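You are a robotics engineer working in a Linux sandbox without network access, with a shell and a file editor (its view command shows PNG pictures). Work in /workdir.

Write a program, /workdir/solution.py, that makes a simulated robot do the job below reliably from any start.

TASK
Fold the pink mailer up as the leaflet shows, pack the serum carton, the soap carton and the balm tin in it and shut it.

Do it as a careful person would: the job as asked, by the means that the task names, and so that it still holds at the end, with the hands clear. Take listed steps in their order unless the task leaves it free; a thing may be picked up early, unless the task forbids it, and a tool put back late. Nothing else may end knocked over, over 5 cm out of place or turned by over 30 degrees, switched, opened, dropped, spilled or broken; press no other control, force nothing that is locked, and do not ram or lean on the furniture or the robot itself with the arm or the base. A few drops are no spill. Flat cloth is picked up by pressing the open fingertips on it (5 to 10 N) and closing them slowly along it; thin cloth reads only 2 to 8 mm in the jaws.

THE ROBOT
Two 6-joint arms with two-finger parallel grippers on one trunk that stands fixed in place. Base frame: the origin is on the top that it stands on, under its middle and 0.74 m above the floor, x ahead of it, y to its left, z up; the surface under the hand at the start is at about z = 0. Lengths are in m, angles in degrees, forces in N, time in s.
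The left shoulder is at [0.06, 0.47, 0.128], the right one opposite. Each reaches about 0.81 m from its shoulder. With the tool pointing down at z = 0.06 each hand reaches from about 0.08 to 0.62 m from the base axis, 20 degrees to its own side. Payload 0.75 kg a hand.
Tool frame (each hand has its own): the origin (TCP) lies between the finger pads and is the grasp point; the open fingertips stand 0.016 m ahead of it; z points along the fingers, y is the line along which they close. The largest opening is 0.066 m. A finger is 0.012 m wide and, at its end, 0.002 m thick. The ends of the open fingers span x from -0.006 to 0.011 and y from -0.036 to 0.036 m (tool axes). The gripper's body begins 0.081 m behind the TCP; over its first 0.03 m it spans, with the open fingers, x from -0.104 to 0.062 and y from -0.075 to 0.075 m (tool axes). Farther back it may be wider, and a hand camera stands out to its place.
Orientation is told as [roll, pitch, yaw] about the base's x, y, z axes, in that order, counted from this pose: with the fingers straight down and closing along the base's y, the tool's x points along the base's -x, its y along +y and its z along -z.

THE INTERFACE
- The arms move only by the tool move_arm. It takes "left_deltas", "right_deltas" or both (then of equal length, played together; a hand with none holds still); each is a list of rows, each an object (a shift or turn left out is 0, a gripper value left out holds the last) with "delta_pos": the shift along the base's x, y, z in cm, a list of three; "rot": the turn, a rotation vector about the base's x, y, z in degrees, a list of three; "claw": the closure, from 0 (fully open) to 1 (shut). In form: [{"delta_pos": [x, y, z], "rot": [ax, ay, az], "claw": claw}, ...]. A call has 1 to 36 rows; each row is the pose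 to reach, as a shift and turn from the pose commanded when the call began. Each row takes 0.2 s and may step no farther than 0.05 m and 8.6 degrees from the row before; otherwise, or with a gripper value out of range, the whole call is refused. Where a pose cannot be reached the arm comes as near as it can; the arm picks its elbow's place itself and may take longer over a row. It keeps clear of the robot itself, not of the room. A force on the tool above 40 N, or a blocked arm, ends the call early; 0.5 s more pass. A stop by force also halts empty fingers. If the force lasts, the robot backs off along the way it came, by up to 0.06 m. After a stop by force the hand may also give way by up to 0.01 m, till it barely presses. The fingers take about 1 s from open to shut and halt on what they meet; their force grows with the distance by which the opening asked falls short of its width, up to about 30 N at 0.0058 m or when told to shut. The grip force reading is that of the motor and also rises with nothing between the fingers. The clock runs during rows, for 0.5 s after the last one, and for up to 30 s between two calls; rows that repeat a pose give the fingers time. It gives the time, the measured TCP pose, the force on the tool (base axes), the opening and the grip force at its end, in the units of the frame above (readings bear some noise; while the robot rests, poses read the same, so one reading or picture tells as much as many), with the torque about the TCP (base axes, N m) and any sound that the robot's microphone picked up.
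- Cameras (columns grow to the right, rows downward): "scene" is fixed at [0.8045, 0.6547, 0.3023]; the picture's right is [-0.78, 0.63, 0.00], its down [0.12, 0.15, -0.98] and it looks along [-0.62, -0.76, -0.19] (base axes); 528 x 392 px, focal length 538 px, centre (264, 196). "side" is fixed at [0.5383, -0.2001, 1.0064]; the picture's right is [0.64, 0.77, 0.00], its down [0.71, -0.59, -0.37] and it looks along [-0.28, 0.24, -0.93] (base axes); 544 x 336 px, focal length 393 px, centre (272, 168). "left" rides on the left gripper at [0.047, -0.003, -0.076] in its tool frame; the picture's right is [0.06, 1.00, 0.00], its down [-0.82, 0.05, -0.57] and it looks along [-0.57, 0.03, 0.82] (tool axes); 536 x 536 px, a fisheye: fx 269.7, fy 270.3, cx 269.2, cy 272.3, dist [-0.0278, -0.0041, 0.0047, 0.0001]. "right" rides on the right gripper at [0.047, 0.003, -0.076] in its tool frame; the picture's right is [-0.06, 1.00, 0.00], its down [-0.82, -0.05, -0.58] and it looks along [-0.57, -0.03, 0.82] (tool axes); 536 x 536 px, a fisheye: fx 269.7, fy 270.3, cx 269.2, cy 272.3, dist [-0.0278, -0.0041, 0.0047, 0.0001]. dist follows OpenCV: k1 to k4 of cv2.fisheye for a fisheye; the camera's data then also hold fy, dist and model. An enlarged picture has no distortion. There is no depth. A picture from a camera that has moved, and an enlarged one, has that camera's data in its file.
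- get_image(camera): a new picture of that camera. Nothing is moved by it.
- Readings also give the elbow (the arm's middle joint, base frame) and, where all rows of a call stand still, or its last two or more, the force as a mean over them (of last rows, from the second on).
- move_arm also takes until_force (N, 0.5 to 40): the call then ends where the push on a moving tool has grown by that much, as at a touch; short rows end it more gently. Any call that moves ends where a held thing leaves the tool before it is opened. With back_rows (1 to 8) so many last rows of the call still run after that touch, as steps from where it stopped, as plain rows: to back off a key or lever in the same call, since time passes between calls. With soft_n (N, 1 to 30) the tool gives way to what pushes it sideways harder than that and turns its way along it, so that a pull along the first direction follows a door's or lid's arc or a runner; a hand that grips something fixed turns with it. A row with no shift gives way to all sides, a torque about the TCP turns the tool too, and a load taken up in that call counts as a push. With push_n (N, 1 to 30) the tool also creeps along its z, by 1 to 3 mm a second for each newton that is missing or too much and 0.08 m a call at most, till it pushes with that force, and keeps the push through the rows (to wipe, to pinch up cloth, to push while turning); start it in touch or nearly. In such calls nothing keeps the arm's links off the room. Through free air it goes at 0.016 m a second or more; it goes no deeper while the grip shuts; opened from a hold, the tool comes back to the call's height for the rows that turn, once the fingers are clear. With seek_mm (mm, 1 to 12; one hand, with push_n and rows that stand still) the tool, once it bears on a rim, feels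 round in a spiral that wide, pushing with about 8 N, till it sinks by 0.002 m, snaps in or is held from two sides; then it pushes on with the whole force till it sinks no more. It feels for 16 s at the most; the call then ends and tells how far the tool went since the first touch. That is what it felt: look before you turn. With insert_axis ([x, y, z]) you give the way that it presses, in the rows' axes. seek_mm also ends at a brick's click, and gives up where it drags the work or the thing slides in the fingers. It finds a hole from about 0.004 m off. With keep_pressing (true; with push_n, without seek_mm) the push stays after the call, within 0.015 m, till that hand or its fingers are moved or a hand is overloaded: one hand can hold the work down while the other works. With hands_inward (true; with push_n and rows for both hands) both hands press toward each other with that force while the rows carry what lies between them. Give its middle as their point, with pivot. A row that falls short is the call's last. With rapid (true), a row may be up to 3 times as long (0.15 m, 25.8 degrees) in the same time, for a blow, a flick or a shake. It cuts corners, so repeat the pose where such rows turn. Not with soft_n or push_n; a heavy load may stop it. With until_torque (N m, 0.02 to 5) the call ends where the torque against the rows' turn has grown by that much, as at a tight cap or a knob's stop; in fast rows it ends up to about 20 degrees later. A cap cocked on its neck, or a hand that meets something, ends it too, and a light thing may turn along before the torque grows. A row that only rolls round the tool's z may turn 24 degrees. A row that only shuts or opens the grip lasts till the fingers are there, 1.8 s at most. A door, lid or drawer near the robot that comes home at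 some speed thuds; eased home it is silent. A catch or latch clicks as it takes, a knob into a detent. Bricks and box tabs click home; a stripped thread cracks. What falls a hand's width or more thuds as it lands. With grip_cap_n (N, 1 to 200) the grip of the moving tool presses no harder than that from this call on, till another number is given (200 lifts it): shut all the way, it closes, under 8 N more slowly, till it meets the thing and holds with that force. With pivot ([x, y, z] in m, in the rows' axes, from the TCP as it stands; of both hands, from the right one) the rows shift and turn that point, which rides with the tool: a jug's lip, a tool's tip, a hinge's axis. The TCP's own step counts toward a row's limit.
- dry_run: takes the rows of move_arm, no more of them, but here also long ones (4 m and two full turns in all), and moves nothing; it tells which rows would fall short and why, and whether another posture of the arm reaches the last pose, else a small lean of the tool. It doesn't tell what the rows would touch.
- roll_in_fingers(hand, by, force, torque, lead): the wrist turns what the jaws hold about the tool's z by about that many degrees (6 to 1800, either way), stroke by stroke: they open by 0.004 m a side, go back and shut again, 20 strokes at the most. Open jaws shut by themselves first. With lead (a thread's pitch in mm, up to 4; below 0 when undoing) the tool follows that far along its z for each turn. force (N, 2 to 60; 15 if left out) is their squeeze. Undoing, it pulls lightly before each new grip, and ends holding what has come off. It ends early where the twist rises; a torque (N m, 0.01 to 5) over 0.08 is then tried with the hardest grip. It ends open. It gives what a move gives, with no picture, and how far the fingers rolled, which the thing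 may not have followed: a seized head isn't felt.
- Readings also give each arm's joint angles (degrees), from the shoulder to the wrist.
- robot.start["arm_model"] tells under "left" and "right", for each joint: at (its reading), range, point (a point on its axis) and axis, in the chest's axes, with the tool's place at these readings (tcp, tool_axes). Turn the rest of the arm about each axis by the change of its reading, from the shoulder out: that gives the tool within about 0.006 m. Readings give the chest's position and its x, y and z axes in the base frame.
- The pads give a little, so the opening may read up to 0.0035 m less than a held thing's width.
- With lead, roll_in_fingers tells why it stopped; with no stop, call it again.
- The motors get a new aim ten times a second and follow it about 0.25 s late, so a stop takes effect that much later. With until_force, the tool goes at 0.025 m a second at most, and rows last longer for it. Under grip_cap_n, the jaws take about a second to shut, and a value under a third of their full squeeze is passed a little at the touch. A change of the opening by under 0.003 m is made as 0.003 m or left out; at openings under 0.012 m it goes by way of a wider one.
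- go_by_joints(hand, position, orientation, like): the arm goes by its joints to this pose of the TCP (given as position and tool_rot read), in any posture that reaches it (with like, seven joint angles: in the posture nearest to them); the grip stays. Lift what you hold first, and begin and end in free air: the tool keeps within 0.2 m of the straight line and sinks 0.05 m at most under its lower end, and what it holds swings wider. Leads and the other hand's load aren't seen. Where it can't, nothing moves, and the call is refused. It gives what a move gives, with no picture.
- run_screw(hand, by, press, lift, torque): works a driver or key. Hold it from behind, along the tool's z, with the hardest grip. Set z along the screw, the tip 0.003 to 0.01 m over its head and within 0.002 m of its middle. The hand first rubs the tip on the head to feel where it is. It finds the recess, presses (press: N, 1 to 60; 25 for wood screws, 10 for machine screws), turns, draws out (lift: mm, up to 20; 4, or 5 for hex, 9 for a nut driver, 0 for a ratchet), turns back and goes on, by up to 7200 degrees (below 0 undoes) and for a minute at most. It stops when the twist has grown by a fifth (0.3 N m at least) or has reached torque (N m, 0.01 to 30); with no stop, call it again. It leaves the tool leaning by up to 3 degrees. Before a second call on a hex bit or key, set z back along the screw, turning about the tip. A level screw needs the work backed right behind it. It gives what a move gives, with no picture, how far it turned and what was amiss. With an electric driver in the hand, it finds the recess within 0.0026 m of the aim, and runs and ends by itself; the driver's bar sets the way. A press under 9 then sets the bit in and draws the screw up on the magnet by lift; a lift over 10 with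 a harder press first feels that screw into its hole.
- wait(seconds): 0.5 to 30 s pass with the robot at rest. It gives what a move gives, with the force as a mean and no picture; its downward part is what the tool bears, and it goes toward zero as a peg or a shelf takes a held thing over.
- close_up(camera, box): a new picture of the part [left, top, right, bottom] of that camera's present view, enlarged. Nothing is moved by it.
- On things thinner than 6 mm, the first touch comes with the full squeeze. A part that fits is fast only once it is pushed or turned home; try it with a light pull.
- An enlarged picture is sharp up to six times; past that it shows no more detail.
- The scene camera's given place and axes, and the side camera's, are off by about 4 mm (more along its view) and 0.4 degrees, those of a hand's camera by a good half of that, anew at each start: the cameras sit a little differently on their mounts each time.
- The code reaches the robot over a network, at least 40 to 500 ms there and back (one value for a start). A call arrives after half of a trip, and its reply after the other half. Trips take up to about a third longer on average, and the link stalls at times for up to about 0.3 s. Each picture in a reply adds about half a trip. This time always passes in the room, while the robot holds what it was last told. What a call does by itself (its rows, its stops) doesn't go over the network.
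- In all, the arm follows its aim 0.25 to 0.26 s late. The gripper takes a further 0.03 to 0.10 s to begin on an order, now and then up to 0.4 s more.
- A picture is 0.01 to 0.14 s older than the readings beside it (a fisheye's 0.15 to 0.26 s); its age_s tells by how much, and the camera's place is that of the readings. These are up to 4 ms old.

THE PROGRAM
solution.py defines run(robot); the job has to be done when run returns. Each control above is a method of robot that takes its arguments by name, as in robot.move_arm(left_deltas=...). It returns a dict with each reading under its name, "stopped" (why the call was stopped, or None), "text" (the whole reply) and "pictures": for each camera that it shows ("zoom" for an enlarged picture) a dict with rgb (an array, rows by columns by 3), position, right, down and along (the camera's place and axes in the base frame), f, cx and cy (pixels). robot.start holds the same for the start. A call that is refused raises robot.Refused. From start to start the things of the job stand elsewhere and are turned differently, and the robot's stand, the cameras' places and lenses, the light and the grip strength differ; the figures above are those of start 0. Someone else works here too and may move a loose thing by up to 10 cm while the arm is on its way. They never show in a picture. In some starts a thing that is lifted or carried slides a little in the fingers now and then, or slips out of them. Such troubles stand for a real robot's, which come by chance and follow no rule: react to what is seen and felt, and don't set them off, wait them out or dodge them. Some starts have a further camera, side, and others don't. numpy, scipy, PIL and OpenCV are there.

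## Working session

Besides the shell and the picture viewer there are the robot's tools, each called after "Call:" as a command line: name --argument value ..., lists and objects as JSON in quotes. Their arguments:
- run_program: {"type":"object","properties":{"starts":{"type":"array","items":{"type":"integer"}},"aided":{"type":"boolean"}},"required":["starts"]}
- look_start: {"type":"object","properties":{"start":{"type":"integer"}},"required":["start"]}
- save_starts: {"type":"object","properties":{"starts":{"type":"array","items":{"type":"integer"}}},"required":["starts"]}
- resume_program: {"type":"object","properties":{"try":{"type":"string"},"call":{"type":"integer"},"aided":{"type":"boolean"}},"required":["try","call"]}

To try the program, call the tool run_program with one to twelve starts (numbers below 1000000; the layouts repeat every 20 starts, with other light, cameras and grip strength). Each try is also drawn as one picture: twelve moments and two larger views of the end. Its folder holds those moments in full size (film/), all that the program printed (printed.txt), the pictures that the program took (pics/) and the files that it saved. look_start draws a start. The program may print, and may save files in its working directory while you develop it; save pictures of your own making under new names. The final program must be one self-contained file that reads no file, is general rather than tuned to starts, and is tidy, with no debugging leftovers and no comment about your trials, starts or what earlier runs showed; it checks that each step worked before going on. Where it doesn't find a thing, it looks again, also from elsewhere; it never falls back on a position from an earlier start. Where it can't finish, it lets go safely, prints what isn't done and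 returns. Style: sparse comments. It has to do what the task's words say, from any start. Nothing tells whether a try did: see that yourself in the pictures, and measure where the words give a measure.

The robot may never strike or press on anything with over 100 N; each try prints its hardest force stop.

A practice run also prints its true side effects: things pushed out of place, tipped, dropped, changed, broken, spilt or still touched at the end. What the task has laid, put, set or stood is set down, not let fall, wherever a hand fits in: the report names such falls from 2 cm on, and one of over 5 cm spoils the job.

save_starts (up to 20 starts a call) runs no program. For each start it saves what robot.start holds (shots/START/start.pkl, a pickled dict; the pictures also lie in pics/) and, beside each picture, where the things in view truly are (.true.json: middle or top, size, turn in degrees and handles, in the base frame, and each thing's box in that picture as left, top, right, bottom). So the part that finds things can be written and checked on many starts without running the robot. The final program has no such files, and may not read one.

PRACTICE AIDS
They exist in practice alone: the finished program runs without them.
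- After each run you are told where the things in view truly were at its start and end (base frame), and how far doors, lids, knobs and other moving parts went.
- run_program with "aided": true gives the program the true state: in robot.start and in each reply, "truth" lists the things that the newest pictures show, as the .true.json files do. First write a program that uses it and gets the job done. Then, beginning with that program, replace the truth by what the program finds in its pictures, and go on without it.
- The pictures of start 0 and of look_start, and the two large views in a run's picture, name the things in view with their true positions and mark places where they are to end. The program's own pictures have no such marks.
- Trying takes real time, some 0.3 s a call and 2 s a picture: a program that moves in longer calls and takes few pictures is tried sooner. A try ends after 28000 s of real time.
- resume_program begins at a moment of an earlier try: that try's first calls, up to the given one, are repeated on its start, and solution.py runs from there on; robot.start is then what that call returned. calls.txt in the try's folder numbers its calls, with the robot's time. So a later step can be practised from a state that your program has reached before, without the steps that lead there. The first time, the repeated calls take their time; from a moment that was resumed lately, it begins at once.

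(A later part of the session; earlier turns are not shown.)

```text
truly, at the end (base frame, m): pink mailer middle [0.227, -0.017, 0.002], turned 93.0 degrees; serum carton middle [0.227, -0.071, 0.018], turned 2.0 degrees; pink mailer inside top [0.223, -0.018, 0.003], turned 93.0 degrees; soap carton middle [0.322, 0.159, 0.011], turned 5.0 degrees; balm tin middle [0.231, 0.034, 0.014], turned -126.0 degrees; pink mailer tuck flap middle [0.191, -0.019, 0.192], turned to 55.9 degrees (shut 90.0, open 0.0); pink mailer lid middle [0.168, -0.02, 0.12], turned to 0.4 degrees (shut 90.0, open 0.0); pink mailer left lid wing middle [0.195, -0.105, 0.121], turned to 92.7 degrees (shut 90.0, open 0.0); pink mailer right lid wing middle [0.162, 0.089, 0.121], turned to -1.1 degrees (shut 90.0, open 0.0); pink mailer right wall top middle [0.222, 0.078, 0.063], turned to 84.7 degrees (shut 90.0, open 0.0); pink mailer left wall top middle [0.231, -0.112, 0.062], turned to 93.5 degrees (shut 90.0, open 0.0); pink mailer back wall middle [0.168, -0.02, 0.032], turned to 89.9 degrees (shut 90.0, open 0.0); pink mailer right front ear middle [0.255, 0.079, 0.031], turned to 89.5 degrees (shut 90.0, open 0.0); pink mailer right outer wall middle [0.222, 0.081, 0.032], turned to 89.6 degrees (shut 90.0, open 0.0); pink mailer right inner wall middle [0.222, 0.074, 0.033], turned to 94.6 degrees (shut 90.0, open 0.0); pink mailer left back ear middle [0.199, -0.114, 0.031], turned to 89.5 degrees (shut 90.0, open 0.0)
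truly, parts that move: pink mailer right outer wall turns from 90 (shut) to 0 (open) degrees: -0 at the start, -0.1 to 90.5 on the way, 89.6 at the end; pink mailer right wall top turns from 90 (shut) to 0 (open) degrees: 0 at the start, 0 to 96.1 on the way, 84.7 at the end; pink mailer right back ear turns from 90 (shut) to 0 (open) degrees: 0 at the start, 0 to 172 on the way, 89.5 at the end; pink mailer back wall turns from 90 (shut) to 0 (open) degrees: -0 at the start, -0 to 92.3 on the way, 89.9 at the end; pink mailer right front ear turns from 90 (shut) to 0 (open) degrees: -0 at the start, -78.6 to 172 on the way, 89.5 at the end; pink mailer front wall turns from 90 (shut) to 0 (open) degrees: 0 at the start, 0 to 161.2 on the way, 89.7 at the end; pink mailer right inner wall turns from 90 (shut) to 0 (open) degrees: 0 at the start, -0.1 to 109.3 on the way, 94.6 at the end; pink mailer right lid wing turns from 90 (shut) to 0 (open) degrees: 0 at the start, -3.2 to 0.3 on the way, -1.1 at the end
calibrated [7, 8] [ 262.1 -126.2  -19. ] 0.85 0.98
Starting a step anew, as stopped in row 9 (left hand): the force on the tool passed its limit at 40 N (the readings are from after the stop); the commanded pose is now the measured one
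Starting a step anew, as stopped in row 10 (left hand): the force on the tool passed its limit at 40 N (the readings are from after the stop); the commanded pose is now the measured one
dev drop pack_serum 75
Starting a step anew, as dev drop
dev drop pack_soap 102
Starting a step anew, as dev drop
Starting a step anew, as the soap carton cannot be got at
Starting a step anew, as the soap carton cannot be got at
Starting a step anew, as the soap carton is not between the fingers
Starting a step anew, as the soap carton is not between the fingers
Starting a step anew, as the soap carton is not between the fingers
Starting a step anew, as the soap carton is not between the fingers
STUCK in pack_soap the soap carton cannot be got at
dev drop pack_balm 77
Starting a step anew, as dev drop
Starting a step anew, as the balm tin is nowhere to be seen
Starting a step anew, as the balm tin is nowhere to be seen
Starting a step anew, as the balm tin is nowhere to be seen
Starting a step anew, as the balm tin is nowhere to be seen
Starting a step anew, as the balm tin is nowhere to be seen
Starting a step anew, as the balm tin is nowhere to be seen
STUCK in pack_balm the balm tin is nowhere to be seen
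Starting a step anew, as the left hand cannot reach [129. 103. 119.]
Starting a step anew, as the left hand cannot reach [129. 103. 119.]
Starting a step anew, as the left hand cannot reach [127. 102. 119.]
Starting a step anew, as the left hand cannot reach [127. 101. 119.]
Starting a step anew, as the left hand cannot reach [125. 101. 119.]
Starting a step anew, as the left hand cannot reach [123. 123. 122.]
Starting a step anew, as the left hand cannot reach [122. 123. 122.]
STUCK in fold_wing_left the left hand cannot reach [120. 122. 122.]

start 95: the program ran to its end; ended at 1361 s after 754 calls; force stops 0; side effects: order balm was dropped, not set down; balm tin was let fall 8 cm into its place; picture: runs/076_start95/film.png
truly, at the start (base frame, m): pink mailer middle [0.273, -0.128, 0.002], turned 82.0 degrees; serum carton middle [0.196, 0.228, 0.024], turned 103.0 degrees; pink mailer inside top [0.269, -0.128, 0.003], turned 82.0 degrees; soap carton middle [0.264, 0.243, 0.02], turned 96.0 degrees; balm tin middle [0.339, 0.247, 0.02], turned 100.0 degrees; pink mailer right front ear middle [0.378, -0.021, 0.002], turned to -0.0 degrees (shut 90.0, open 0.0); pink mailer right outer wall middle [0.292, -0.001, 0.002], turned to -0.0 degrees (shut 90.0, open 0.0); pink mailer front wall middle [0.361, -0.141, 0.002], turned to 0.0 degrees (shut 90.0, open 0.0); pink mailer right wall top middle [0.296, 0.033, 0.002], turned to 0.0 degrees (shut 90.0, open 0.0); pink mailer right inner wall middle [0.301, 0.066, 0.002], turned to 0.0 degrees (shut 90.0, open 0.0); order board middle [0.267, 0.239, 0.005], turned 100.0 degrees; pink mailer right back ear middle [0.203, 0.004, 0.002], turned to 0.0 degrees (shut 90.0, open 0.0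); pink mailer back wall middle [0.184, -0.116, 0.002], turned to -0.0 degrees (shut 90.0, open 0.0); pink mailer left front ear middle [0.343, -0.261, 0.002], turned to -0.0 degrees (shut 90.0, open 0.0); pink mailer left outer wall middle [0.255, -0.256, 0.002], turned to -0.0 degrees (shut 90.0, open 0.0); pink mailer right lid wing middle [0.112, 0.005, 0.002], turned to 0.0 degrees (shut 90.0, open 0.0)
truly, at the end (base frame, m): pink mailer middle [0.24, -0.016, 0.002], turned 86.0 degrees; serum carton middle [0.234, -0.069, 0.018], turned -5.0 degrees; soap carton middle [0.22, -0.016, 0.014], turned -6.0 degrees; balm tin middle [0.257, 0.027, 0.014], turned -86.0 degrees; pink mailer left wall top middle [0.234, -0.111, 0.062], turned to 93.4 degrees (shut 90.0, open 0.0); pink mailer right back ear middle [0.215, 0.081, 0.03], turned to 89.5 degrees (shut 90.0, open 0.0); pink mailer left outer wall middle [0.233, -0.114, 0.032], turned to 89.6 degrees (shut 90.0, open 0.0); pink mailer left front ear middle [0.267, -0.113, 0.031], turned to 89.5 degrees (shut 90.0, open 0.0); pink mailer right wall top middle [0.247, 0.079, 0.063], turned to 86.5 degrees (shut 90.0, open 0.0); pink mailer left lid wing middle [0.234, -0.102, 0.038], turned to 92.8 degrees (shut 90.0, open 0.0); pink mailer left inner wall middle [0.234, -0.107, 0.032], turned to 85.9 degrees (shut 90.0, open 0.0); pink mailer right outer wall middle [0.247, 0.082, 0.032], turned to 89.6 degrees (shut 90.0, open 0.0); pink mailer left back ear middle [0.202, -0.109, 0.03], turned to 89.5 degrees (shut 90.0, open 0.0); pink mailer right inner wall middle [0.247, 0.075, 0.033], turned to 92.8 degrees (shut 90.0, open 0.0); pink mailer right lid wing middle [0.246, 0.07, 0.038], turned to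 91.8 degrees (shut 90.0, open 0.0); order board middle [0.267, 0.24, 0.005], turned 100.0 degrees
truly, parts that move: pink mailer right front ear turns from 90 (shut) to 0 (open) degrees: -0 at the start, -78.8 to 172 on the way, 89.5 at the end; pink mailer right outer wall turns from 90 (shut) to 0 (open) degrees: -0 at the start, -0.1 to 90.7 on the way, 89.6 at the end; pink mailer front wall turns from 90 (shut) to 0 (open) degrees: 0 at the start, 0 to 161.2 on the way, 89.1 at the end; pink mailer right wall top turns from 90 (shut) to 0 (open) degrees: 0 at the start, 0 to 97.6 on the way, 86.5 at the end; pink mailer right inner wall turns from 90 (shut) to 0 (open) degrees: 0 at the start, 0 to 110 on the way, 92.8 at the end; pink mailer right back ear turns from 90 (shut) to 0 (open) degrees: 0 at the start, 0 to 172 on the way, 89.5 at the end; pink mailer back wall turns from 90 (shut) to 0 (open) degrees: -0 at the start, -0 to 92.3 on the way, 91.2 at the end; pink mailer left front ear turns from 90 (shut) to 0 (open) degrees: -0 at the start, -78.8 to 172 on the way, 89.5 at the end
calibrated [7, 8] [ 276.7 -125.9   -7.7] 1.09 0.95
dev drop pack_serum 120
Starting a step anew, as dev drop
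dev drop pack_soap 135
Starting a step anew, as dev drop
dev drop pack_balm 98
Starting a step anew, as dev drop
Starting a step anew, as the balm tin is nowhere to be seen
Starting a step anew, as the balm tin is nowhere to be seen
Starting a step anew, as the balm tin is nowhere to be seen
Starting a step anew, as the balm tin is nowhere to be seen
Starting a step anew, as the balm tin is nowhere to be seen
Starting a step anew, as the balm tin is nowhere to be seen
STUCK in pack_balm the balm tin is nowhere to be seen
DONE shut

start 96: the program ran to its end; ended at 1106 s after 644 calls; force stops 0; side effects: none; picture: runs/076_start96/film.png
truly, at the start (base frame, m): pink mailer middle [0.266, -0.124, 0.002], turned 123.0 degrees; serum carton middle [0.189, 0.2, 0.024], turned 104.0 degrees; pink mailer inside top [0.263, -0.126, 0.003], turned 123.0 degrees; soap carton middle [0.257, 0.217, 0.02], turned 97.0 degrees; balm tin middle [0.331, 0.223, 0.02], turned 101.0 degrees; order board middle [0.26, 0.213, 0.005], turned 101.0 degrees; pink mailer front wall middle [0.341, -0.076, 0.002], turned to 0.0 degrees (shut 90.0, open 0.0); pink mailer right outer wall middle [0.197, -0.015, 0.002], turned to -0.0 degrees (shut 90.0, open 0.0); pink mailer right front ear middle [0.275, 0.026, 0.002], turned to -0.0 degrees (shut 90.0, open 0.0); pink mailer back wall middle [0.191, -0.172, 0.002], turned to -0.0 degrees (shut 90.0, open 0.0); pink mailer right wall top middle [0.179, 0.013, 0.002], turned to 0.0 degrees (shut 90.0, open 0.0); pink mailer right back ear middle [0.127, -0.069, 0.002], turned to 0.0 degrees (shut 90.0, open 0.0); pink mailer left front ear middle [0.406, -0.179, 0.002], turned to -0.0 degrees (shut 90.0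, open 0.0); pink mailer left outer wall middle [0.336, -0.233, 0.002], turned to -0.0 degrees (shut 90.0, open 0.0); pink mailer right inner wall middle [0.161, 0.041, 0.002], turned to 0.0 degrees (shut 90.0, open 0.0); pink mailer left back ear middle [0.257, -0.274, 0.002], turned to 0.0 degrees (shut 90.0, open 0.0)
truly, at the end (base frame, m): pink mailer middle [0.234, -0.016, 0.002], turned 88.0 degrees; serum carton middle [0.23, -0.07, 0.018], turned -2.0 degrees; pink mailer inside top [0.23, -0.016, 0.003], turned 88.0 degrees; soap carton middle [0.216, -0.023, 0.014], turned -3.0 degrees; balm tin middle [0.258, 0.032, 0.014], turned 34.0 degrees; pink mailer left wall top middle [0.23, -0.111, 0.062], turned to 93.6 degrees (shut 90.0, open 0.0); pink mailer right back ear middle [0.206, 0.081, 0.03], turned to 89.5 degrees (shut 90.0, open 0.0); pink mailer left outer wall middle [0.23, -0.114, 0.032], turned to 89.6 degrees (shut 90.0, open 0.0); pink mailer right wall top middle [0.238, 0.079, 0.062], turned to 92.3 degrees (shut 90.0, open 0.0); pink mailer left front ear middle [0.264, -0.112, 0.031], turned to 89.5 degrees (shut 90.0, open 0.0); pink mailer left lid wing middle [0.231, -0.102, 0.038], turned to 92.7 degrees (shut 90.0, open 0.0); pink mailer left inner wall middle [0.231, -0.107, 0.032], turned to 85.7 degrees (shut 90.0, open 0.0); pink mailer left back ear middle [0.198, -0.109, 0.03], turned to 89.5 degrees (shut 90.0, open 0.0); pink mailer right outer wall middle [0.238, 0.083, 0.032], turned to 89.6 degrees (shut 90.0, open 0.0); pink mailer right inner wall middle [0.238, 0.076, 0.032], turned to 87.0 degrees (shut 90.0, open 0.0); pink mailer right lid wing middle [0.238, 0.07, 0.038], turned to 92.0 degrees (shut 90.0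, open 0.0)
truly, parts that move: pink mailer front wall turns from 90 (shut) to 0 (open) degrees: 0 at the start, 0 to 161.2 on the way, 89.2 at the end; pink mailer right outer wall turns from 90 (shut) to 0 (open) degrees: -0 at the start, -0.1 to 90.4 on the way, 89.6 at the end; pink mailer right front ear turns from 90 (shut) to 0 (open) degrees: -0 at the start, -78.8 to 172 on the way, 89.5 at the end; pink mailer back wall turns from 90 (shut) to 0 (open) degrees: -0 at the start, -0 to 92.3 on the way, 91.2 at the end; pink mailer right wall top turns from 90 (shut) to 0 (open) degrees: 0 at the start, -0.1 to 99.1 on the way, 92.3 at the end; pink mailer right back ear turns from 90 (shut) to 0 (open) degrees: 0 at the start, 0 to 172 on the way, 89.5 at the end; pink mailer left front ear turns from 90 (shut) to 0 (open) degrees: -0 at the start, -78.8 to 172 on the way, 89.5 at the end; pink mailer left outer wall turns from 90 (shut) to 0 (open) degrees: -0 at the start, -0.1 to 90.4 on the way, 89.6 at the end
calibrated [7, 8] [ 268.6 -126.1   32.5] 0.72 0.99
dev drop pack_serum 84
Starting a step anew, as dev drop
dev drop pack_soap 139
Starting a step anew, as dev drop
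dev drop pack_balm 136
Starting a step anew, as dev drop
Starting a step anew, as the balm tin is not between the fingers
DONE shut

start 97: the program ran to its end; ended at 1522 s after 911 calls; force stops 0; side effects: order balm was dropped, not set down; balm tin was let fall 9 cm into its place; picture: runs/076_start97/film.png
truly, at the start (base frame, m): pink mailer middle [0.279, -0.105, 0.002], turned 71.0 degrees; serum carton middle [0.207, 0.229, 0.024], turned 97.0 degrees; pink mailer inside top [0.276, -0.103, 0.003], turned 71.0 degrees; soap carton middle [0.277, 0.238, 0.02], turned 90.0 degrees; balm tin middle [0.351, 0.235, 0.02], turned 94.0 degrees; pink mailer front wall middle [0.364, -0.134, 0.002], turned to 0.0 degrees (shut 90.0, open 0.0); pink mailer right front ear middle [0.403, -0.019, 0.002], turned to -0.0 degrees (shut 90.0, open 0.0); order board middle [0.279, 0.234, 0.005], turned 94.0 degrees; pink mailer right outer wall middle [0.322, 0.017, 0.002], turned to -0.0 degrees (shut 90.0, open 0.0); pink mailer right wall top middle [0.333, 0.049, 0.002], turned to 0.0 degrees (shut 90.0, open 0.0); pink mailer back wall middle [0.195, -0.075, 0.002], turned to -0.0 degrees (shut 90.0, open 0.0); pink mailer right back ear middle [0.236, 0.039, 0.002], turned to 0.0 degrees (shut 90.0, open 0.0); pink mailer right inner wall middle [0.344, 0.08, 0.002], turned to 0.0 degrees (shut 90.0, open 0.0); pink mailer left front ear middle [0.323, -0.248, 0.002], turned to -0.0 degrees (shut 90.0, open 0.0); pink mailer left outer wall middle [0.237, -0.226, 0.002], turned to -0.0 degrees (shut 90.0, open 0.0); pink mailer left wall top middle [0.226, -0.258, 0.002], turned to 0.0 degrees (shut 90.0, open 0.0)
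truly, at the end (base frame, m): pink mailer middle [0.245, -0.02, 0.002], turned 89.0 degrees; serum carton middle [0.244, -0.077, 0.018], turned -1.0 degrees; soap carton middle [0.222, -0.024, 0.014], turned -1.0 degrees; balm tin middle [0.27, 0.14, 0.011], turned -33.0 degrees; pink mailer left wall top middle [0.243, -0.115, 0.062], turned to 93.6 degrees (shut 90.0, open 0.0); pink mailer right back ear middle [0.215, 0.076, 0.03], turned to 89.5 degrees (shut 90.0, open 0.0); pink mailer right wall top middle [0.248, 0.075, 0.063], turned to 86.2 degrees (shut 90.0, open 0.0); pink mailer left outer wall middle [0.243, -0.119, 0.032], turned to 89.6 degrees (shut 90.0, open 0.0); pink mailer left front ear middle [0.276, -0.116, 0.031], turned to 89.5 degrees (shut 90.0, open 0.0); pink mailer left lid wing middle [0.243, -0.106, 0.038], turned to 92.5 degrees (shut 90.0, open 0.0); pink mailer left inner wall middle [0.243, -0.112, 0.032], turned to 85.7 degrees (shut 90.0, open 0.0); pink mailer right outer wall middle [0.248, 0.078, 0.032], turned to 89.6 degrees (shut 90.0, open 0.0); pink mailer left back ear middle [0.211, -0.114, 0.03], turned to 89.5 degrees (shut 90.0, open 0.0); pink mailer right inner wall middle [0.247, 0.071, 0.033], turned to 93.1 degrees (shut 90.0, open 0.0); pink mailer right lid wing middle [0.247, 0.066, 0.038], turned to 92.6 degrees (shut 90.0, open 0.0); pink mailer right front ear middle [0.281, 0.074, 0.031], turned to 89.5 degrees (shut 90.0, open 0.0)
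truly, parts that move: pink mailer front wall turns from 90 (shut) to 0 (open) degrees: 0 at the start, 0 to 161.4 on the way, 89.2 at the end; pink mailer right front ear turns from 90 (shut) to 0 (open) degrees: -0 at the start, -78.9 to 172 on the way, 89.5 at the end; pink mailer right outer wall turns from 90 (shut) to 0 (open) degrees: -0 at the start, -0.1 to 90.4 on the way, 89.6 at the end; pink mailer right wall top turns from 90 (shut) to 0 (open) degrees: 0 at the start, -0.1 to 98.4 on the way, 86.2 at the end; pink mailer back wall turns from 90 (shut) to 0 (open) degrees: -0 at the start, -0 to 92.3 on the way, 91.2 at the end; pink mailer right back ear turns from 90 (shut) to 0 (open) degrees: 0 at the start, 0 to 172 on the way, 89.5 at the end; pink mailer right inner wall turns from 90 (shut) to 0 (open) degrees: 0 at the start, 0 to 109.7 on the way, 93.1 at the end; pink mailer left front ear turns from 90 (shut) to 0 (open) degrees: -0 at the start, -78.9 to 172 on the way, 89.5 at the end
calibrated [7, 7] [ 283.3 -100.9  -18.3] 1.27 0.96
dev drop pack_serum 147
Starting a step anew, as dev drop
dev drop pack_soap 116
Starting a step anew, as dev drop
Starting a step anew, as the box cannot be made out
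Starting a step anew, as the soap carton cannot be got at
Starting a step anew, as the soap carton cannot be got at
dev drop pack_balm 122
Starting a step anew, as dev drop
Starting a step anew, as the balm tin is nowhere to be seen
Starting a step anew, as the balm tin is nowhere to be seen
Starting a step anew, as the balm tin is nowhere to be seen
Starting a step anew, as the balm tin is nowhere to be seen
Starting a step anew, as the balm tin is nowhere to be seen
Starting a step anew, as the balm tin is nowhere to be seen
STUCK in pack_balm the balm tin is nowhere to be seen
DONE shut

start 98: the program ran to its end; ended at 1575 s after 978 calls; force stops 0; side effects: order balm was dropped, not set down; balm tin was let fall 7 cm into its place; picture: runs/076_start98/film.png
truly, at the start (base frame, m): pink mailer middle [0.272, -0.11, 0.002], turned 119.0 degrees; serum carton middle [0.202, 0.211, 0.024], turned 95.0 degrees; pink mailer inside top [0.268, -0.112, 0.003], turned 119.0 degrees; soap carton middle [0.271, 0.217, 0.02], turned 88.0 degrees; balm tin middle [0.346, 0.211, 0.02], turned 92.0 degrees; pink mailer front wall middle [0.35, -0.067, 0.002], turned to 0.0 degrees (shut 90.0, open 0.0); pink mailer left front ear middle [0.408, -0.174, 0.002], turned to -0.0 degrees (shut 90.0, open 0.0); pink mailer left outer wall middle [0.334, -0.223, 0.002], turned to -0.0 degrees (shut 90.0, open 0.0); pink mailer right front ear middle [0.291, 0.039, 0.002], turned to -0.0 degrees (shut 90.0, open 0.0); pink mailer back wall middle [0.193, -0.153, 0.002], turned to -0.0 degrees (shut 90.0, open 0.0); pink mailer left wall top middle [0.351, -0.253, 0.002], turned to 0.0 degrees (shut 90.0, open 0.0); pink mailer right outer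 wall middle [0.21, 0.003, 0.002], turned to -0.0 degrees (shut 90.0, open 0.0); pink mailer left back ear middle [0.253, -0.259, 0.002], turned to 0.0 degrees (shut 90.0, open 0.0); pink mailer left inner wall middle [0.367, -0.282, 0.002], turned to 0.0 degrees (shut 90.0, open 0.0); order board middle [0.274, 0.213, 0.005], turned 92.0 degrees; pink mailer right wall top middle [0.193, 0.033, 0.002], turned to 0.0 degrees (shut 90.0, open 0.0)
truly, at the end (base frame, m): pink mailer middle [0.245, -0.009, 0.002], turned 89.0 degrees; serum carton middle [0.237, -0.063, 0.018], turned -3.0 degrees; pink mailer inside top [0.241, -0.009, 0.003], turned 89.0 degrees; soap carton middle [0.253, 0.137, 0.022], turned 0.0 degrees; balm tin middle [0.272, 0.201, 0.02], turned -22.0 degrees; pink mailer left wall top middle [0.244, -0.104, 0.062], turned to 93.5 degrees (shut 90.0, open 0.0); pink mailer right back ear middle [0.214, 0.087, 0.03], turned to 89.5 degrees (shut 90.0, open 0.0); pink mailer left outer wall middle [0.244, -0.107, 0.032], turned to 89.6 degrees (shut 90.0, open 0.0); pink mailer left front ear middle [0.277, -0.104, 0.031], turned to 89.5 degrees (shut 90.0, open 0.0); pink mailer left lid wing middle [0.244, -0.095, 0.038], turned to 92.3 degrees (shut 90.0, open 0.0); pink mailer left inner wall middle [0.244, -0.1, 0.032], turned to 85.8 degrees (shut 90.0, open 0.0); pink mailer right wall top middle [0.246, 0.086, 0.063], turned to 84.9 degrees (shut 90.0, open 0.0); pink mailer left back ear middle [0.212, -0.104, 0.03], turned to 89.5 degrees (shut 90.0, open 0.0); pink mailer right outer wall middle [0.246, 0.09, 0.032], turned to 89.6 degrees (shut 90.0, open 0.0); pink mailer right inner wall middle [0.246, 0.082, 0.033], turned to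 94.4 degrees (shut 90.0, open 0.0); pink mailer right lid wing middle [0.246, 0.077, 0.038], turned to 92.4 degrees (shut 90.0, open 0.0)
truly, parts that move: pink mailer front wall turns from 90 (shut) to 0 (open) degrees: 0 at the start, 0 to 161.2 on the way, 89.2 at the end; pink mailer left front ear turns from 90 (shut) to 0 (open) degrees: -0 at the start, -78.8 to 172 on the way, 89.5 at the end; pink mailer left outer wall turns from 90 (shut) to 0 (open) degrees: -0 at the start, -0.1 to 90.5 on the way, 89.6 at the end; pink mailer right front ear turns from 90 (shut) to 0 (open) degrees: -0 at the start, -78.8 to 172 on the way, 89.5 at the end; pink mailer back wall turns from 90 (shut) to 0 (open) degrees: -0 at the start, -0 to 92.3 on the way, 91.1 at the end; pink mailer left wall top turns from 90 (shut) to 0 (open) degrees: 0 at the start, -0.3 to 96.2 on the way, 93.5 at the end; pink mailer right outer wall turns from 90 (shut) to 0 (open) degrees: -0 at the start, -0.1 to 90.4 on the way, 89.6 at the end; pink mailer left back ear turns from 90 (shut) to 0 (open) degrees: 0 at the start, 0 to 172 on the way, 89.5 at the end
calibrated [7, 8] [ 270.4 -109.6   28.6] 0.8 0.99
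dev drop pack_serum 86
Starting a step anew, as dev drop
dev drop pack_soap 149
Starting a step anew, as dev drop
Starting a step anew, as the soap carton is not between the fingers
Starting a step anew, as the soap carton is not between the fingers
Starting a step anew, as the soap carton is not between the fingers
Starting a step anew, as the soap carton cannot be got at
Starting a step anew, as the soap carton is nowhere to be seen
Starting a step anew, as the soap carton is nowhere to be seen
STUCK in pack_soap the soap carton is nowhere to be seen
dev drop pack_balm 149
Starting a step anew, as dev drop
Starting a step anew, as the balm tin is nowhere to be seen
Starting a step anew, as the balm tin is nowhere to be seen
Starting a step anew, as the balm tin is nowhere to be seen
Starting a step anew, as the balm tin is nowhere to be seen
Starting a step anew, as the balm tin is nowhere to be seen
Starting a step anew, as the balm tin is nowhere to be seen
STUCK in pack_balm the balm tin is nowhere to be seen
DONE shut

start 99: the program ran to its end; ended at 1358 s after 836 calls; force stops 0; side effects: order soap was dropped, not set down; order balm was dropped, not set down; soap carton was let fall 9 cm into its place; balm tin was let fall 6 cm into its place; picture: runs/076_start99/film.png
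truly, at the start (base frame, m): pink mailer middle [0.279, -0.087, 0.002], turned 123.0 degrees; serum carton middle [0.194, 0.22, 0.024], turned 90.0 degrees; pink mailer inside top [0.276, -0.089, 0.003], turned 123.0 degrees; soap carton middle [0.264, 0.22, 0.02], turned 83.0 degrees; balm tin middle [0.338, 0.209, 0.02], turned 87.0 degrees; pink mailer front wall middle [0.353, -0.038, 0.002], turned to 0.0 degrees (shut 90.0, open 0.0); pink mailer right front ear middle [0.286, 0.062, 0.002], turned to -0.0 degrees (shut 90.0, open 0.0); pink mailer left front ear middle [0.419, -0.14, 0.002], turned to -0.0 degrees (shut 90.0, open 0.0); pink mailer right outer wall middle [0.208, 0.021, 0.002], turned to -0.0 degrees (shut 90.0, open 0.0); pink mailer left outer wall middle [0.35, -0.195, 0.002], turned to -0.0 degrees (shut 90.0, open 0.0); order board middle [0.266, 0.216, 0.005], turned 87.0 degrees; pink mailer back wall middle [0.204, -0.137, 0.002], turned to -0.0 degrees (shut 90.0, open 0.0); pink mailer right wall top middle [0.189, 0.049, 0.002], turned to 0.0 degrees (shut 90.0, open 0.0); pink mailer left wall top middle [0.368, -0.223, 0.002], turned to 0.0 degrees (shut 90.0, open 0.0); pink mailer right back ear middle [0.139, -0.035, 0.002], turned to 0.0 degrees (shut 90.0, open 0.0); pink mailer left back ear middle [0.272, -0.237, 0.002], turned to 0.0 degrees (shut 90.0, open 0.0)
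truly, at the end (base frame, m): pink mailer middle [0.354, -0.022, 0.002], turned 76.0 degrees; serum carton middle [0.336, -0.078, 0.018], turned -15.0 degrees; pink mailer inside top [0.35, -0.021, 0.003], turned 76.0 degrees; soap carton middle [0.361, -0.001, 0.014], turned -28.0 degrees; balm tin middle [0.398, 0.032, 0.014], turned -2.0 degrees; pink mailer left lid wing middle [0.337, -0.106, 0.077], turned to 92.3 degrees (shut 90.0, open 0.0); pink mailer left wall top middle [0.331, -0.114, 0.062], turned to 93.3 degrees (shut 90.0, open 0.0); pink mailer left front ear middle [0.363, -0.122, 0.03], turned to 89.5 degrees (shut 90.0, open 0.0); pink mailer left outer wall middle [0.331, -0.118, 0.032], turned to 89.6 degrees (shut 90.0, open 0.0); pink mailer left inner wall middle [0.332, -0.111, 0.032], turned to 86.0 degrees (shut 90.0, open 0.0); pink mailer left back ear middle [0.3, -0.107, 0.03], turned to 89.5 degrees (shut 90.0, open 0.0); pink mailer tuck flap middle [0.414, -0.036, 0.119], turned to 54.1 degrees (shut 90.0, open 0.0); pink mailer lid middle [0.344, -0.019, 0.095], turned to 54.1 degrees (shut 90.0, open 0.0); pink mailer front wall middle [0.411, -0.036, 0.032], turned to 90.8 degrees (shut 90.0, open 0.0); order board middle [0.266, 0.217, 0.005], turned 87.0 degrees; pink mailer back wall middle [0.297, -0.008, 0.032], turned to 91.2 degrees (shut 90.0, open 0.0)
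truly, parts that move: pink mailer front wall turns from 90 (shut) to 0 (open) degrees: 0 at the start, 0 to 161.2 on the way, 90.8 at the end; pink mailer right front ear turns from 90 (shut) to 0 (open) degrees: -0 at the start, -78.8 to 172 on the way, 89.5 at the end; pink mailer left front ear turns from 90 (shut) to 0 (open) degrees: -0 at the start, -78.8 to 172 on the way, 89.5 at the end; pink mailer right outer wall turns from 90 (shut) to 0 (open) degrees: -0 at the start, -0.1 to 90.6 on the way, 89.6 at the end; pink mailer left outer wall turns from 90 (shut) to 0 (open) degrees: -0 at the start, -0.1 to 90.4 on the way, 89.6 at the end; pink mailer back wall turns from 90 (shut) to 0 (open) degrees: -0 at the start, -0 to 92.3 on the way, 91.2 at the end; pink mailer right wall top turns from 90 (shut) to 0 (open) degrees: 0 at the start, -0.1 to 94.9 on the way, 85.1 at the end; pink mailer left wall top turns from 90 (shut) to 0 (open) degrees: 0 at the start, -0.4 to 95 on the way, 93.3 at the end
calibrated [7, 8] [272.9 -85.4  34. ] 1.01 0.92
dev drop pack_serum 93
Starting a step anew, as dev drop
dev drop pack_soap 81
Starting a step anew, as dev drop
Starting a step anew, as the soap carton is nowhere to be seen
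Starting a step anew, as the soap carton is nowhere to be seen
Starting a step anew, as the soap carton is nowhere to be seen
Starting a step anew, as the soap carton is nowhere to be seen
Starting a step anew, as the soap carton is nowhere to be seen
Starting a step anew, as the soap carton is nowhere to be seen
STUCK in pack_soap the soap carton is nowhere to be seen
dev drop pack_balm 96
Starting a step anew, as dev drop
Starting a step anew, as the balm tin is nowhere to be seen
Starting a step anew, as the balm tin is nowhere to be seen
Starting a step anew, as the balm tin is nowhere to be seen
Starting a step anew, as the balm tin is nowhere to be seen
Starting a step anew, as the balm tin is nowhere to be seen
Starting a step anew, as the balm tin is nowhere to be seen
STUCK in pack_balm the balm tin is nowhere to be seen
Starting a step anew, as the left hand cannot reach [301. 190. 125.]
Starting a step anew, as the left hand cannot reach [302. 190. 125.]
Starting a step anew, as the left hand cannot reach [302. 190. 125.]
Starting a step anew, as the left hand cannot reach [302. 191. 125.]
STUCK in shut the left hand cannot reach [302. 190. 125.]

start 100: the program ran to its end; ended at 1834 s after 1062 calls; force stops 0; side effects: order serum was dropped, not set down; order balm was dropped, not set down; serum carton was let fall 6 cm into its place; balm tin was let fall 7 cm into its place; picture: runs/076_start100/film.png
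truly, at the start (base frame, m): pink mailer middle [0.252, -0.11, 0.002], turned 102.0 degrees; serum carton middle [0.211, 0.226, 0.024], turned 91.0 degrees; pink mailer inside top [0.249, -0.111, 0.003], turned 102.0 degrees; soap carton middle [0.281, 0.227, 0.02], turned 84.0 degrees; balm tin middle [0.354, 0.216, 0.02], turned 88.0 degrees; pink mailer front wall middle [0.34, -0.091, 0.002], turned to 0.0 degrees (shut 90.0, open 0.0); order board middle [0.283, 0.223, 0.005], turned 88.0 degrees; pink mailer right front ear middle [0.312, 0.027, 0.002], turned to -0.0 degrees (shut 90.0, open 0.0); pink mailer right outer wall middle [0.225, 0.016, 0.002], turned to -0.0 degrees (shut 90.0, open 0.0); pink mailer right wall top middle [0.217, 0.049, 0.002], turned to 0.0 degrees (shut 90.0, open 0.0); pink mailer left front ear middle [0.365, -0.209, 0.002], turned to -0.0 degrees (shut 90.0, open 0.0); pink mailer right inner wall middle [0.21, 0.082, 0.002], turned to 0.0 degrees (shut 90.0, open 0.0); pink mailer back wall middle [0.165, -0.129, 0.002], turned to -0.0 degrees (shut 90.0, open 0.0); pink mailer left outer wall middle [0.28, -0.236, 0.002], turned to -0.0 degrees (shut 90.0, open 0.0); pink mailer right back ear middle [0.14, -0.011, 0.002], turned to 0.0 degrees (shut 90.0, open 0.0); pink mailer left wall top middle [0.288, -0.269, 0.002], turned to 0.0 degrees (shut 90.0, open 0.0)
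truly, at the end (base frame, m): pink mailer middle [0.42, 0.013, 0.002], turned 97.0 degrees; serum carton middle [0.425, 0.05, 0.018], turned -30.0 degrees; pink mailer inside top [0.416, 0.012, 0.003], turned 97.0 degrees; soap carton middle [0.407, -0.002, 0.014], turned 7.0 degrees; balm tin middle [0.444, 0.079, 0.027], turned -5.0 degrees; pink mailer left wall top middle [0.432, -0.082, 0.062], turned to 93.5 degrees (shut 90.0, open 0.0); pink mailer left lid wing middle [0.435, -0.072, 0.053], turned to 92.2 degrees (shut 90.0, open 0.0); pink mailer left front ear middle [0.465, -0.078, 0.031], turned to 89.5 degrees (shut 90.0, open 0.0); pink mailer left outer wall middle [0.432, -0.085, 0.032], turned to 89.6 degrees (shut 90.0, open 0.0); pink mailer left inner wall middle [0.431, -0.078, 0.032], turned to 85.8 degrees (shut 90.0, open 0.0); pink mailer left back ear middle [0.4, -0.086, 0.03], turned to 89.5 degrees (shut 90.0, open 0.0); pink mailer lid middle [0.419, 0.012, 0.075], turned to 76.5 degrees (shut 90.0, open 0.0); pink mailer tuck flap middle [0.475, 0.019, 0.06], turned to 100.1 degrees (shut 90.0, open 0.0); pink mailer front wall middle [0.479, 0.02, 0.032], turned to 89.3 degrees (shut 90.0, open 0.0); order board middle [0.283, 0.236, 0.005], turned 87.0 degrees; pink mailer back wall middle [0.362, 0.006, 0.032], turned to 91.2 degrees (shut 90.0, open 0.0)
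truly, parts that move: pink mailer front wall turns from 90 (shut) to 0 (open) degrees: 0 at the start, 0 to 161.3 on the way, 89.3 at the end; pink mailer right front ear turns from 90 (shut) to 0 (open) degrees: -0 at the start, -78.9 to 172 on the way, 89.5 at the end; pink mailer right outer wall turns from 90 (shut) to 0 (open) degrees: -0 at the start, -0.1 to 90.5 on the way, 89.6 at the end; pink mailer right wall top turns from 90 (shut) to 0 (open) degrees: 0 at the start, 0 to 98.2 on the way, 91.1 at the end; pink mailer left front ear turns from 90 (shut) to 0 (open) degrees: -0 at the start, -78.9 to 172 on the way, 89.5 at the end; pink mailer right inner wall turns from 90 (shut) to 0 (open) degrees: 0 at the start, 0 to 99.6 on the way, 88.2 at the end; pink mailer back wall turns from 90 (shut) to 0 (open) degrees: -0 at the start, -0 to 92.3 on the way, 91.2 at the end; pink mailer left outer wall turns from 90 (shut) to 0 (open) degrees: -0 at the start, -0.1 to 90.4 on the way, 89.6 at the end
calibrated [7, 8] [ 248.1 -110.5   12.6] 0.8 1.0
dev drop pack_serum 72
Starting a step anew, as dev drop
Starting a step anew, as the left hand cannot reach [325. -23.  50.]
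Starting a step anew, as the serum carton cannot be got at
Starting a step anew, as the left hand cannot reach [347.  -8.  50.]
Starting a step anew, as the left hand cannot reach [353. -32. 108.]
Starting a step anew, as the serum carton is nowhere to be seen
Starting a step anew, as the serum carton is nowhere to be seen
STUCK in pack_serum the serum carton is nowhere to be seen
dev drop pack_soap 119
Starting a step anew, as dev drop
dev drop pack_balm 90
Starting a step anew, as dev drop
Starting a step anew, as the balm tin is nowhere to be seen
Starting a step anew, as the balm tin is nowhere to be seen
Starting a step anew, as the balm tin is nowhere to be seen
Starting a step anew, as the balm tin is nowhere to be seen
Starting a step anew, as the balm tin is nowhere to be seen
Starting a step anew, as the balm tin is nowhere to be seen
STUCK in pack_balm the balm tin is nowhere to be seen
Starting a step anew, as the left hand cannot reach [277. 185. 118.]
Starting a step anew, as the left hand cannot reach [262. 201. 130.]
Starting a step anew, as the left hand cannot reach [168. 246. 155.]
STUCK in shut the left hand cannot reach [168. 246. 155.]

start 101: the program ran to its end; ended at 1734 s after 952 calls; force stops 0; side effects: none; picture: runs/076_start101/film.png
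truly, at the start (base frame, m): pink mailer middle [0.293, -0.135, 0.002], turned 83.0 degrees; serum carton middle [0.199, 0.258, 0.024], turned 79.0 degrees; pink mailer inside top [0.289, -0.134, 0.003], turned 83.0 degrees; soap carton middle [0.268, 0.245, 0.02], turned 72.0 degrees; balm tin middle [0.338, 0.22, 0.02], turned 76.0 degrees; pink mailer right front ear middle [0.396, -0.026, 0.002], turned to -0.0 degrees (shut 90.0, open 0.0); pink mailer front wall middle [0.382, -0.146, 0.002], turned to 0.0 degrees (shut 90.0, open 0.0); pink mailer right outer wall middle [0.31, -0.007, 0.002], turned to -0.0 degrees (shut 90.0, open 0.0); pink mailer right wall top middle [0.314, 0.027, 0.002], turned to 0.0 degrees (shut 90.0, open 0.0); pink mailer right inner wall middle [0.318, 0.06, 0.002], turned to 0.0 degrees (shut 90.0, open 0.0); pink mailer right back ear middle [0.221, -0.003, 0.002], turned to 0.0 degrees (shut 90.0, open 0.0); pink mailer back wall middle [0.204, -0.123, 0.002], turned to -0.0 degrees (shut 90.0, open 0.0); pink mailer left front ear middle [0.365, -0.266, 0.002], turned to -0.0 degrees (shut 90.0, open 0.0); order board middle [0.269, 0.241, 0.005], turned 76.0 degrees; pink mailer left outer wall middle [0.276, -0.263, 0.002], turned to -0.0 degrees (shut 90.0, open 0.0); pink mailer left back ear middle [0.19, -0.243, 0.002], turned to 0.0 degrees (shut 90.0, open 0.0)
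truly, at the end (base frame, m): pink mailer middle [0.244, -0.015, 0.002], turned 84.0 degrees; serum carton middle [0.23, -0.066, 0.018], turned -5.0 degrees; pink mailer inside top [0.24, -0.014, 0.003], turned 84.0 degrees; soap carton middle [0.26, 0.153, 0.011], turned -12.0 degrees; balm tin middle [0.212, 0.102, 0.024], turned 171.0 degrees; pink mailer left wall top middle [0.234, -0.11, 0.062], turned to 93.6 degrees (shut 90.0, open 0.0); pink mailer left outer wall middle [0.234, -0.113, 0.032], turned to 89.6 degrees (shut 90.0, open 0.0); pink mailer left front ear middle [0.267, -0.113, 0.031], turned to 89.5 degrees (shut 90.0, open 0.0); pink mailer left lid wing middle [0.235, -0.1, 0.038], turned to 92.8 degrees (shut 90.0, open 0.0); pink mailer left inner wall middle [0.234, -0.106, 0.032], turned to 85.7 degrees (shut 90.0, open 0.0); pink mailer right wall top middle [0.255, 0.08, 0.062], turned to 92.1 degrees (shut 90.0, open 0.0); pink mailer left back ear middle [0.202, -0.106, 0.03], turned to 89.5 degrees (shut 90.0, open 0.0); pink mailer right outer wall middle [0.255, 0.083, 0.032], turned to 89.6 degrees (shut 90.0, open 0.0); pink mailer right inner wall middle [0.254, 0.076, 0.032], turned to 87.2 degrees (shut 90.0, open 0.0); pink mailer right lid wing middle [0.254, 0.07, 0.038], turned to 92.8 degrees (shut 90.0, open 0.0); order board middle [0.27, 0.241, 0.005], turned 76.0 degrees
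truly, parts that move: pink mailer right front ear turns from 90 (shut) to 0 (open) degrees: -0 at the start, -78.4 to 172 on the way, 89.5 at the end; pink mailer front wall turns from 90 (shut) to 0 (open) degrees: 0 at the start, 0 to 161.1 on the way, 89.2 at the end; pink mailer right outer wall turns from 90 (shut) to 0 (open) degrees: -0 at the start, -0.1 to 90.6 on the way, 89.6 at the end; pink mailer right wall top turns from 90 (shut) to 0 (open) degrees: 0 at the start, 0 to 98.2 on the way, 92.1 at the end; pink mailer right inner wall turns from 90 (shut) to 0 (open) degrees: 0 at the start, 0 to 100 on the way, 87.2 at the end; pink mailer right back ear turns from 90 (shut) to 0 (open) degrees: 0 at the start, 0 to 172 on the way, 89.5 at the end; pink mailer back wall turns from 90 (shut) to 0 (open) degrees: -0 at the start, -0 to 92.3 on the way, 91.2 at the end; pink mailer left front ear turns from 90 (shut) to 0 (open) degrees: -0 at the start, -78.4 to 172 on the way, 89.5 at the end
calibrated [7, 8] [ 290.4 -137.3   -7.4] 1.07 0.98
dev drop pack_serum 124
Starting a step anew, as dev drop
dev drop pack_soap 85
Starting a step anew, as dev drop
Starting a step anew, as the soap carton cannot be got at
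Starting a step anew, as the soap carton is not between the fingers
Starting a step anew, as the soap carton cannot be got at
Starting a step anew, as the soap carton cannot be got at
Starting a step anew, as the soap carton cannot be got at
Starting a step anew, as the soap carton cannot be got at
STUCK in pack_soap the soap carton cannot be got at
dev drop pack_balm 137
Starting a step anew, as dev drop
Starting a step anew, as the balm tin is nowhere to be seen
Starting a step anew, as the balm tin is nowhere to be seen
Starting a step anew, as the balm tin is nowhere to be seen
Starting a step anew, as the balm tin is nowhere to be seen
Starting a step anew, as the balm tin is nowhere to be seen
Starting a step anew, as the balm tin is nowhere to be seen
STUCK in pack_balm the balm tin is nowhere to be seen
DONE shut

start 102: the program ran to its end; ended at 2561 s after 1442 calls; force stops 5, the hardest at 47 N; side effects: mailer right side is still touched; mailer right inner is still touched; order serum is still touched; picture: runs/076_start102/film.png
truly, at the start (base frame, m): pink mailer middle [0.265, -0.105, 0.002], turned 87.0 degrees; serum carton middle [0.204, 0.222, 0.024], turned 109.0 degrees; pink mailer inside top [0.261, -0.105, 0.003], turned 87.0 degrees; soap carton middle [0.27, 0.245, 0.02], turned 102.0 degrees; balm tin middle [0.344, 0.257, 0.02], turned 106.0 degrees; pink mailer front wall middle [0.354, -0.11, 0.002], turned to 0.0 degrees (shut 90.0, open 0.0); pink mailer right front ear middle [0.36, 0.011, 0.002], turned to -0.0 degrees (shut 90.0, open 0.0); pink mailer right outer wall middle [0.272, 0.023, 0.002], turned to -0.0 degrees (shut 90.0, open 0.0); pink mailer right wall top middle [0.274, 0.057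, 0.002], turned to 0.0 degrees (shut 90.0, open 0.0); pink mailer left front ear middle [0.346, -0.231, 0.002], turned to -0.0 degrees (shut 90.0, open 0.0); pink mailer back wall middle [0.175, -0.1, 0.002], turned to -0.0 degrees (shut 90.0, open 0.0); pink mailer right inner wall middle [0.276, 0.09, 0.002], turned to 0.0 degrees (shut 90.0, open 0.0); pink mailer left outer wall middle [0.257, -0.234, 0.002], turned to -0.0 degrees (shut 90.0, open 0.0); pink mailer right back ear middle [0.183, 0.02, 0.002], turned to 0.0 degrees (shut 90.0, open 0.0); order board middle [0.273, 0.242, 0.005], turned 106.0 degrees; pink mailer left wall top middle [0.256, -0.268, 0.002], turned to 0.0 degrees (shut 90.0, open 0.0)
truly, at the end (base frame, m): pink mailer middle [0.199, -0.061, 0.016], turned 98.0 degrees; serum carton middle [0.175, 0.057, 0.024], turned 8.0 degrees; pink mailer inside top [0.195, -0.062, 0.017], turned 98.0 degrees; soap carton middle [0.278, 0.094, 0.022], turned -47.0 degrees; balm tin middle [0.312, 0.11, 0.011], turned 50.0 degrees; pink mailer right inner wall middle [0.186, 0.033, 0.033], turned to 91.7 degrees (shut 90.0, open 0.0); pink mailer right outer wall middle [0.186, 0.04, 0.032], turned to 89.6 degrees (shut 90.0, open 0.0); pink mailer right front ear middle [0.219, 0.041, 0.031], turned to 89.5 degrees (shut 90.0, open 0.0); pink mailer right wall top middle [0.185, 0.041, 0.062], turned to 88.8 degrees (shut 90.0, open 0.0); pink mailer right back ear middle [0.153, 0.032, 0.031], turned to 89.5 degrees (shut 90.0, open 0.0); pink mailer front wall middle [0.257, -0.049, 0.046], turned to 89.8 degrees (shut 90.0, open 0.0); pink mailer right lid wing middle [0.124, 0.055, 0.118], turned to -0.7 degrees (shut 90.0, open 0.0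); pink mailer left lid wing middle [0.153, -0.159, 0.15], turned to 0.2 degrees (shut 90.0, open 0.0); pink mailer back wall middle [0.14, -0.065, 0.046], turned to 89.9 degrees (shut 90.0, open 0.0); pink mailer left wall top middle [0.211, -0.146, 0.09], turned to 93.5 degrees (shut 90.0, open 0.0); pink mailer lid middle [0.139, -0.052, 0.133], turned to 0.3 degrees (shut 90.0, open 0.0)
truly, parts that move: pink mailer front wall turns from 90 (shut) to 0 (open) degrees: 0 at the start, 0 to 161.2 on the way, 89.8 at the end; pink mailer right front ear turns from 90 (shut) to 0 (open) degrees: -0 at the start, -78.7 to 172 on the way, 89.5 at the end; pink mailer right outer wall turns from 90 (shut) to 0 (open) degrees: -0 at the start, -0.1 to 91.5 on the way, 89.6 at the end; pink mailer right wall top turns from 90 (shut) to 0 (open) degrees: 0 at the start, -0.1 to 99 on the way, 88.8 at the end; pink mailer left front ear turns from 90 (shut) to 0 (open) degrees: -0 at the start, -78.7 to 172 on the way, 89.5 at the end; pink mailer back wall turns from 90 (shut) to 0 (open) degrees: -0 at the start, -0 to 92.2 on the way, 89.9 at the end; pink mailer right inner wall turns from 90 (shut) to 0 (open) degrees: 0 at the start, 0 to 108.4 on the way, 91.7 at the end; pink mailer left outer wall turns from 90 (shut) to 0 (open) degrees: -0 at the start, -0.1 to 90.4 on the way, 89.6 at the end
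7] 0.99 0.95
dev drop pack_serum 89
Starting a step anew, as dev drop
Starting a step anew, as the serum carton cannot be got at
Starting a step anew, as the serum carton cannot be got at
Starting a step anew, as the serum carton cannot be got at
Starting a step anew, as the serum carton cannot be got at
Starting a step anew, as the serum carton cannot be got at
Starting a step anew, as the serum carton cannot be got at
STUCK in pack_serum the serum carton cannot be got at
dev drop pack_soap 117
Starting a step anew, as dev drop
Starting a step anew, as the soap carton is nowhere to be seen
Starting a step anew, as the soap carton is nowhere to be seen
Starting a step anew, as the soap carton is nowhere to be seen
Starting a step anew, as the soap carton is nowhere to be seen
Starting a step anew, as the soap carton is nowhere to be seen
Starting a step anew, as the soap carton is nowhere to be seen
STUCK in pack_soap the soap carton is nowhere to be seen
dev drop pack_balm 126
Starting a step anew, as dev drop
Starting a step anew, as stopped in row 2 (left hand): the force on the tool passed its limit at 45 N (the readings are from after the stop); the commanded pose is now the measured one
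Starting a step anew, as stopped in row 1 (left hand): the force on the tool passed its limit at 47 N (the readings are from after the stop); the commanded pose is now the measured one
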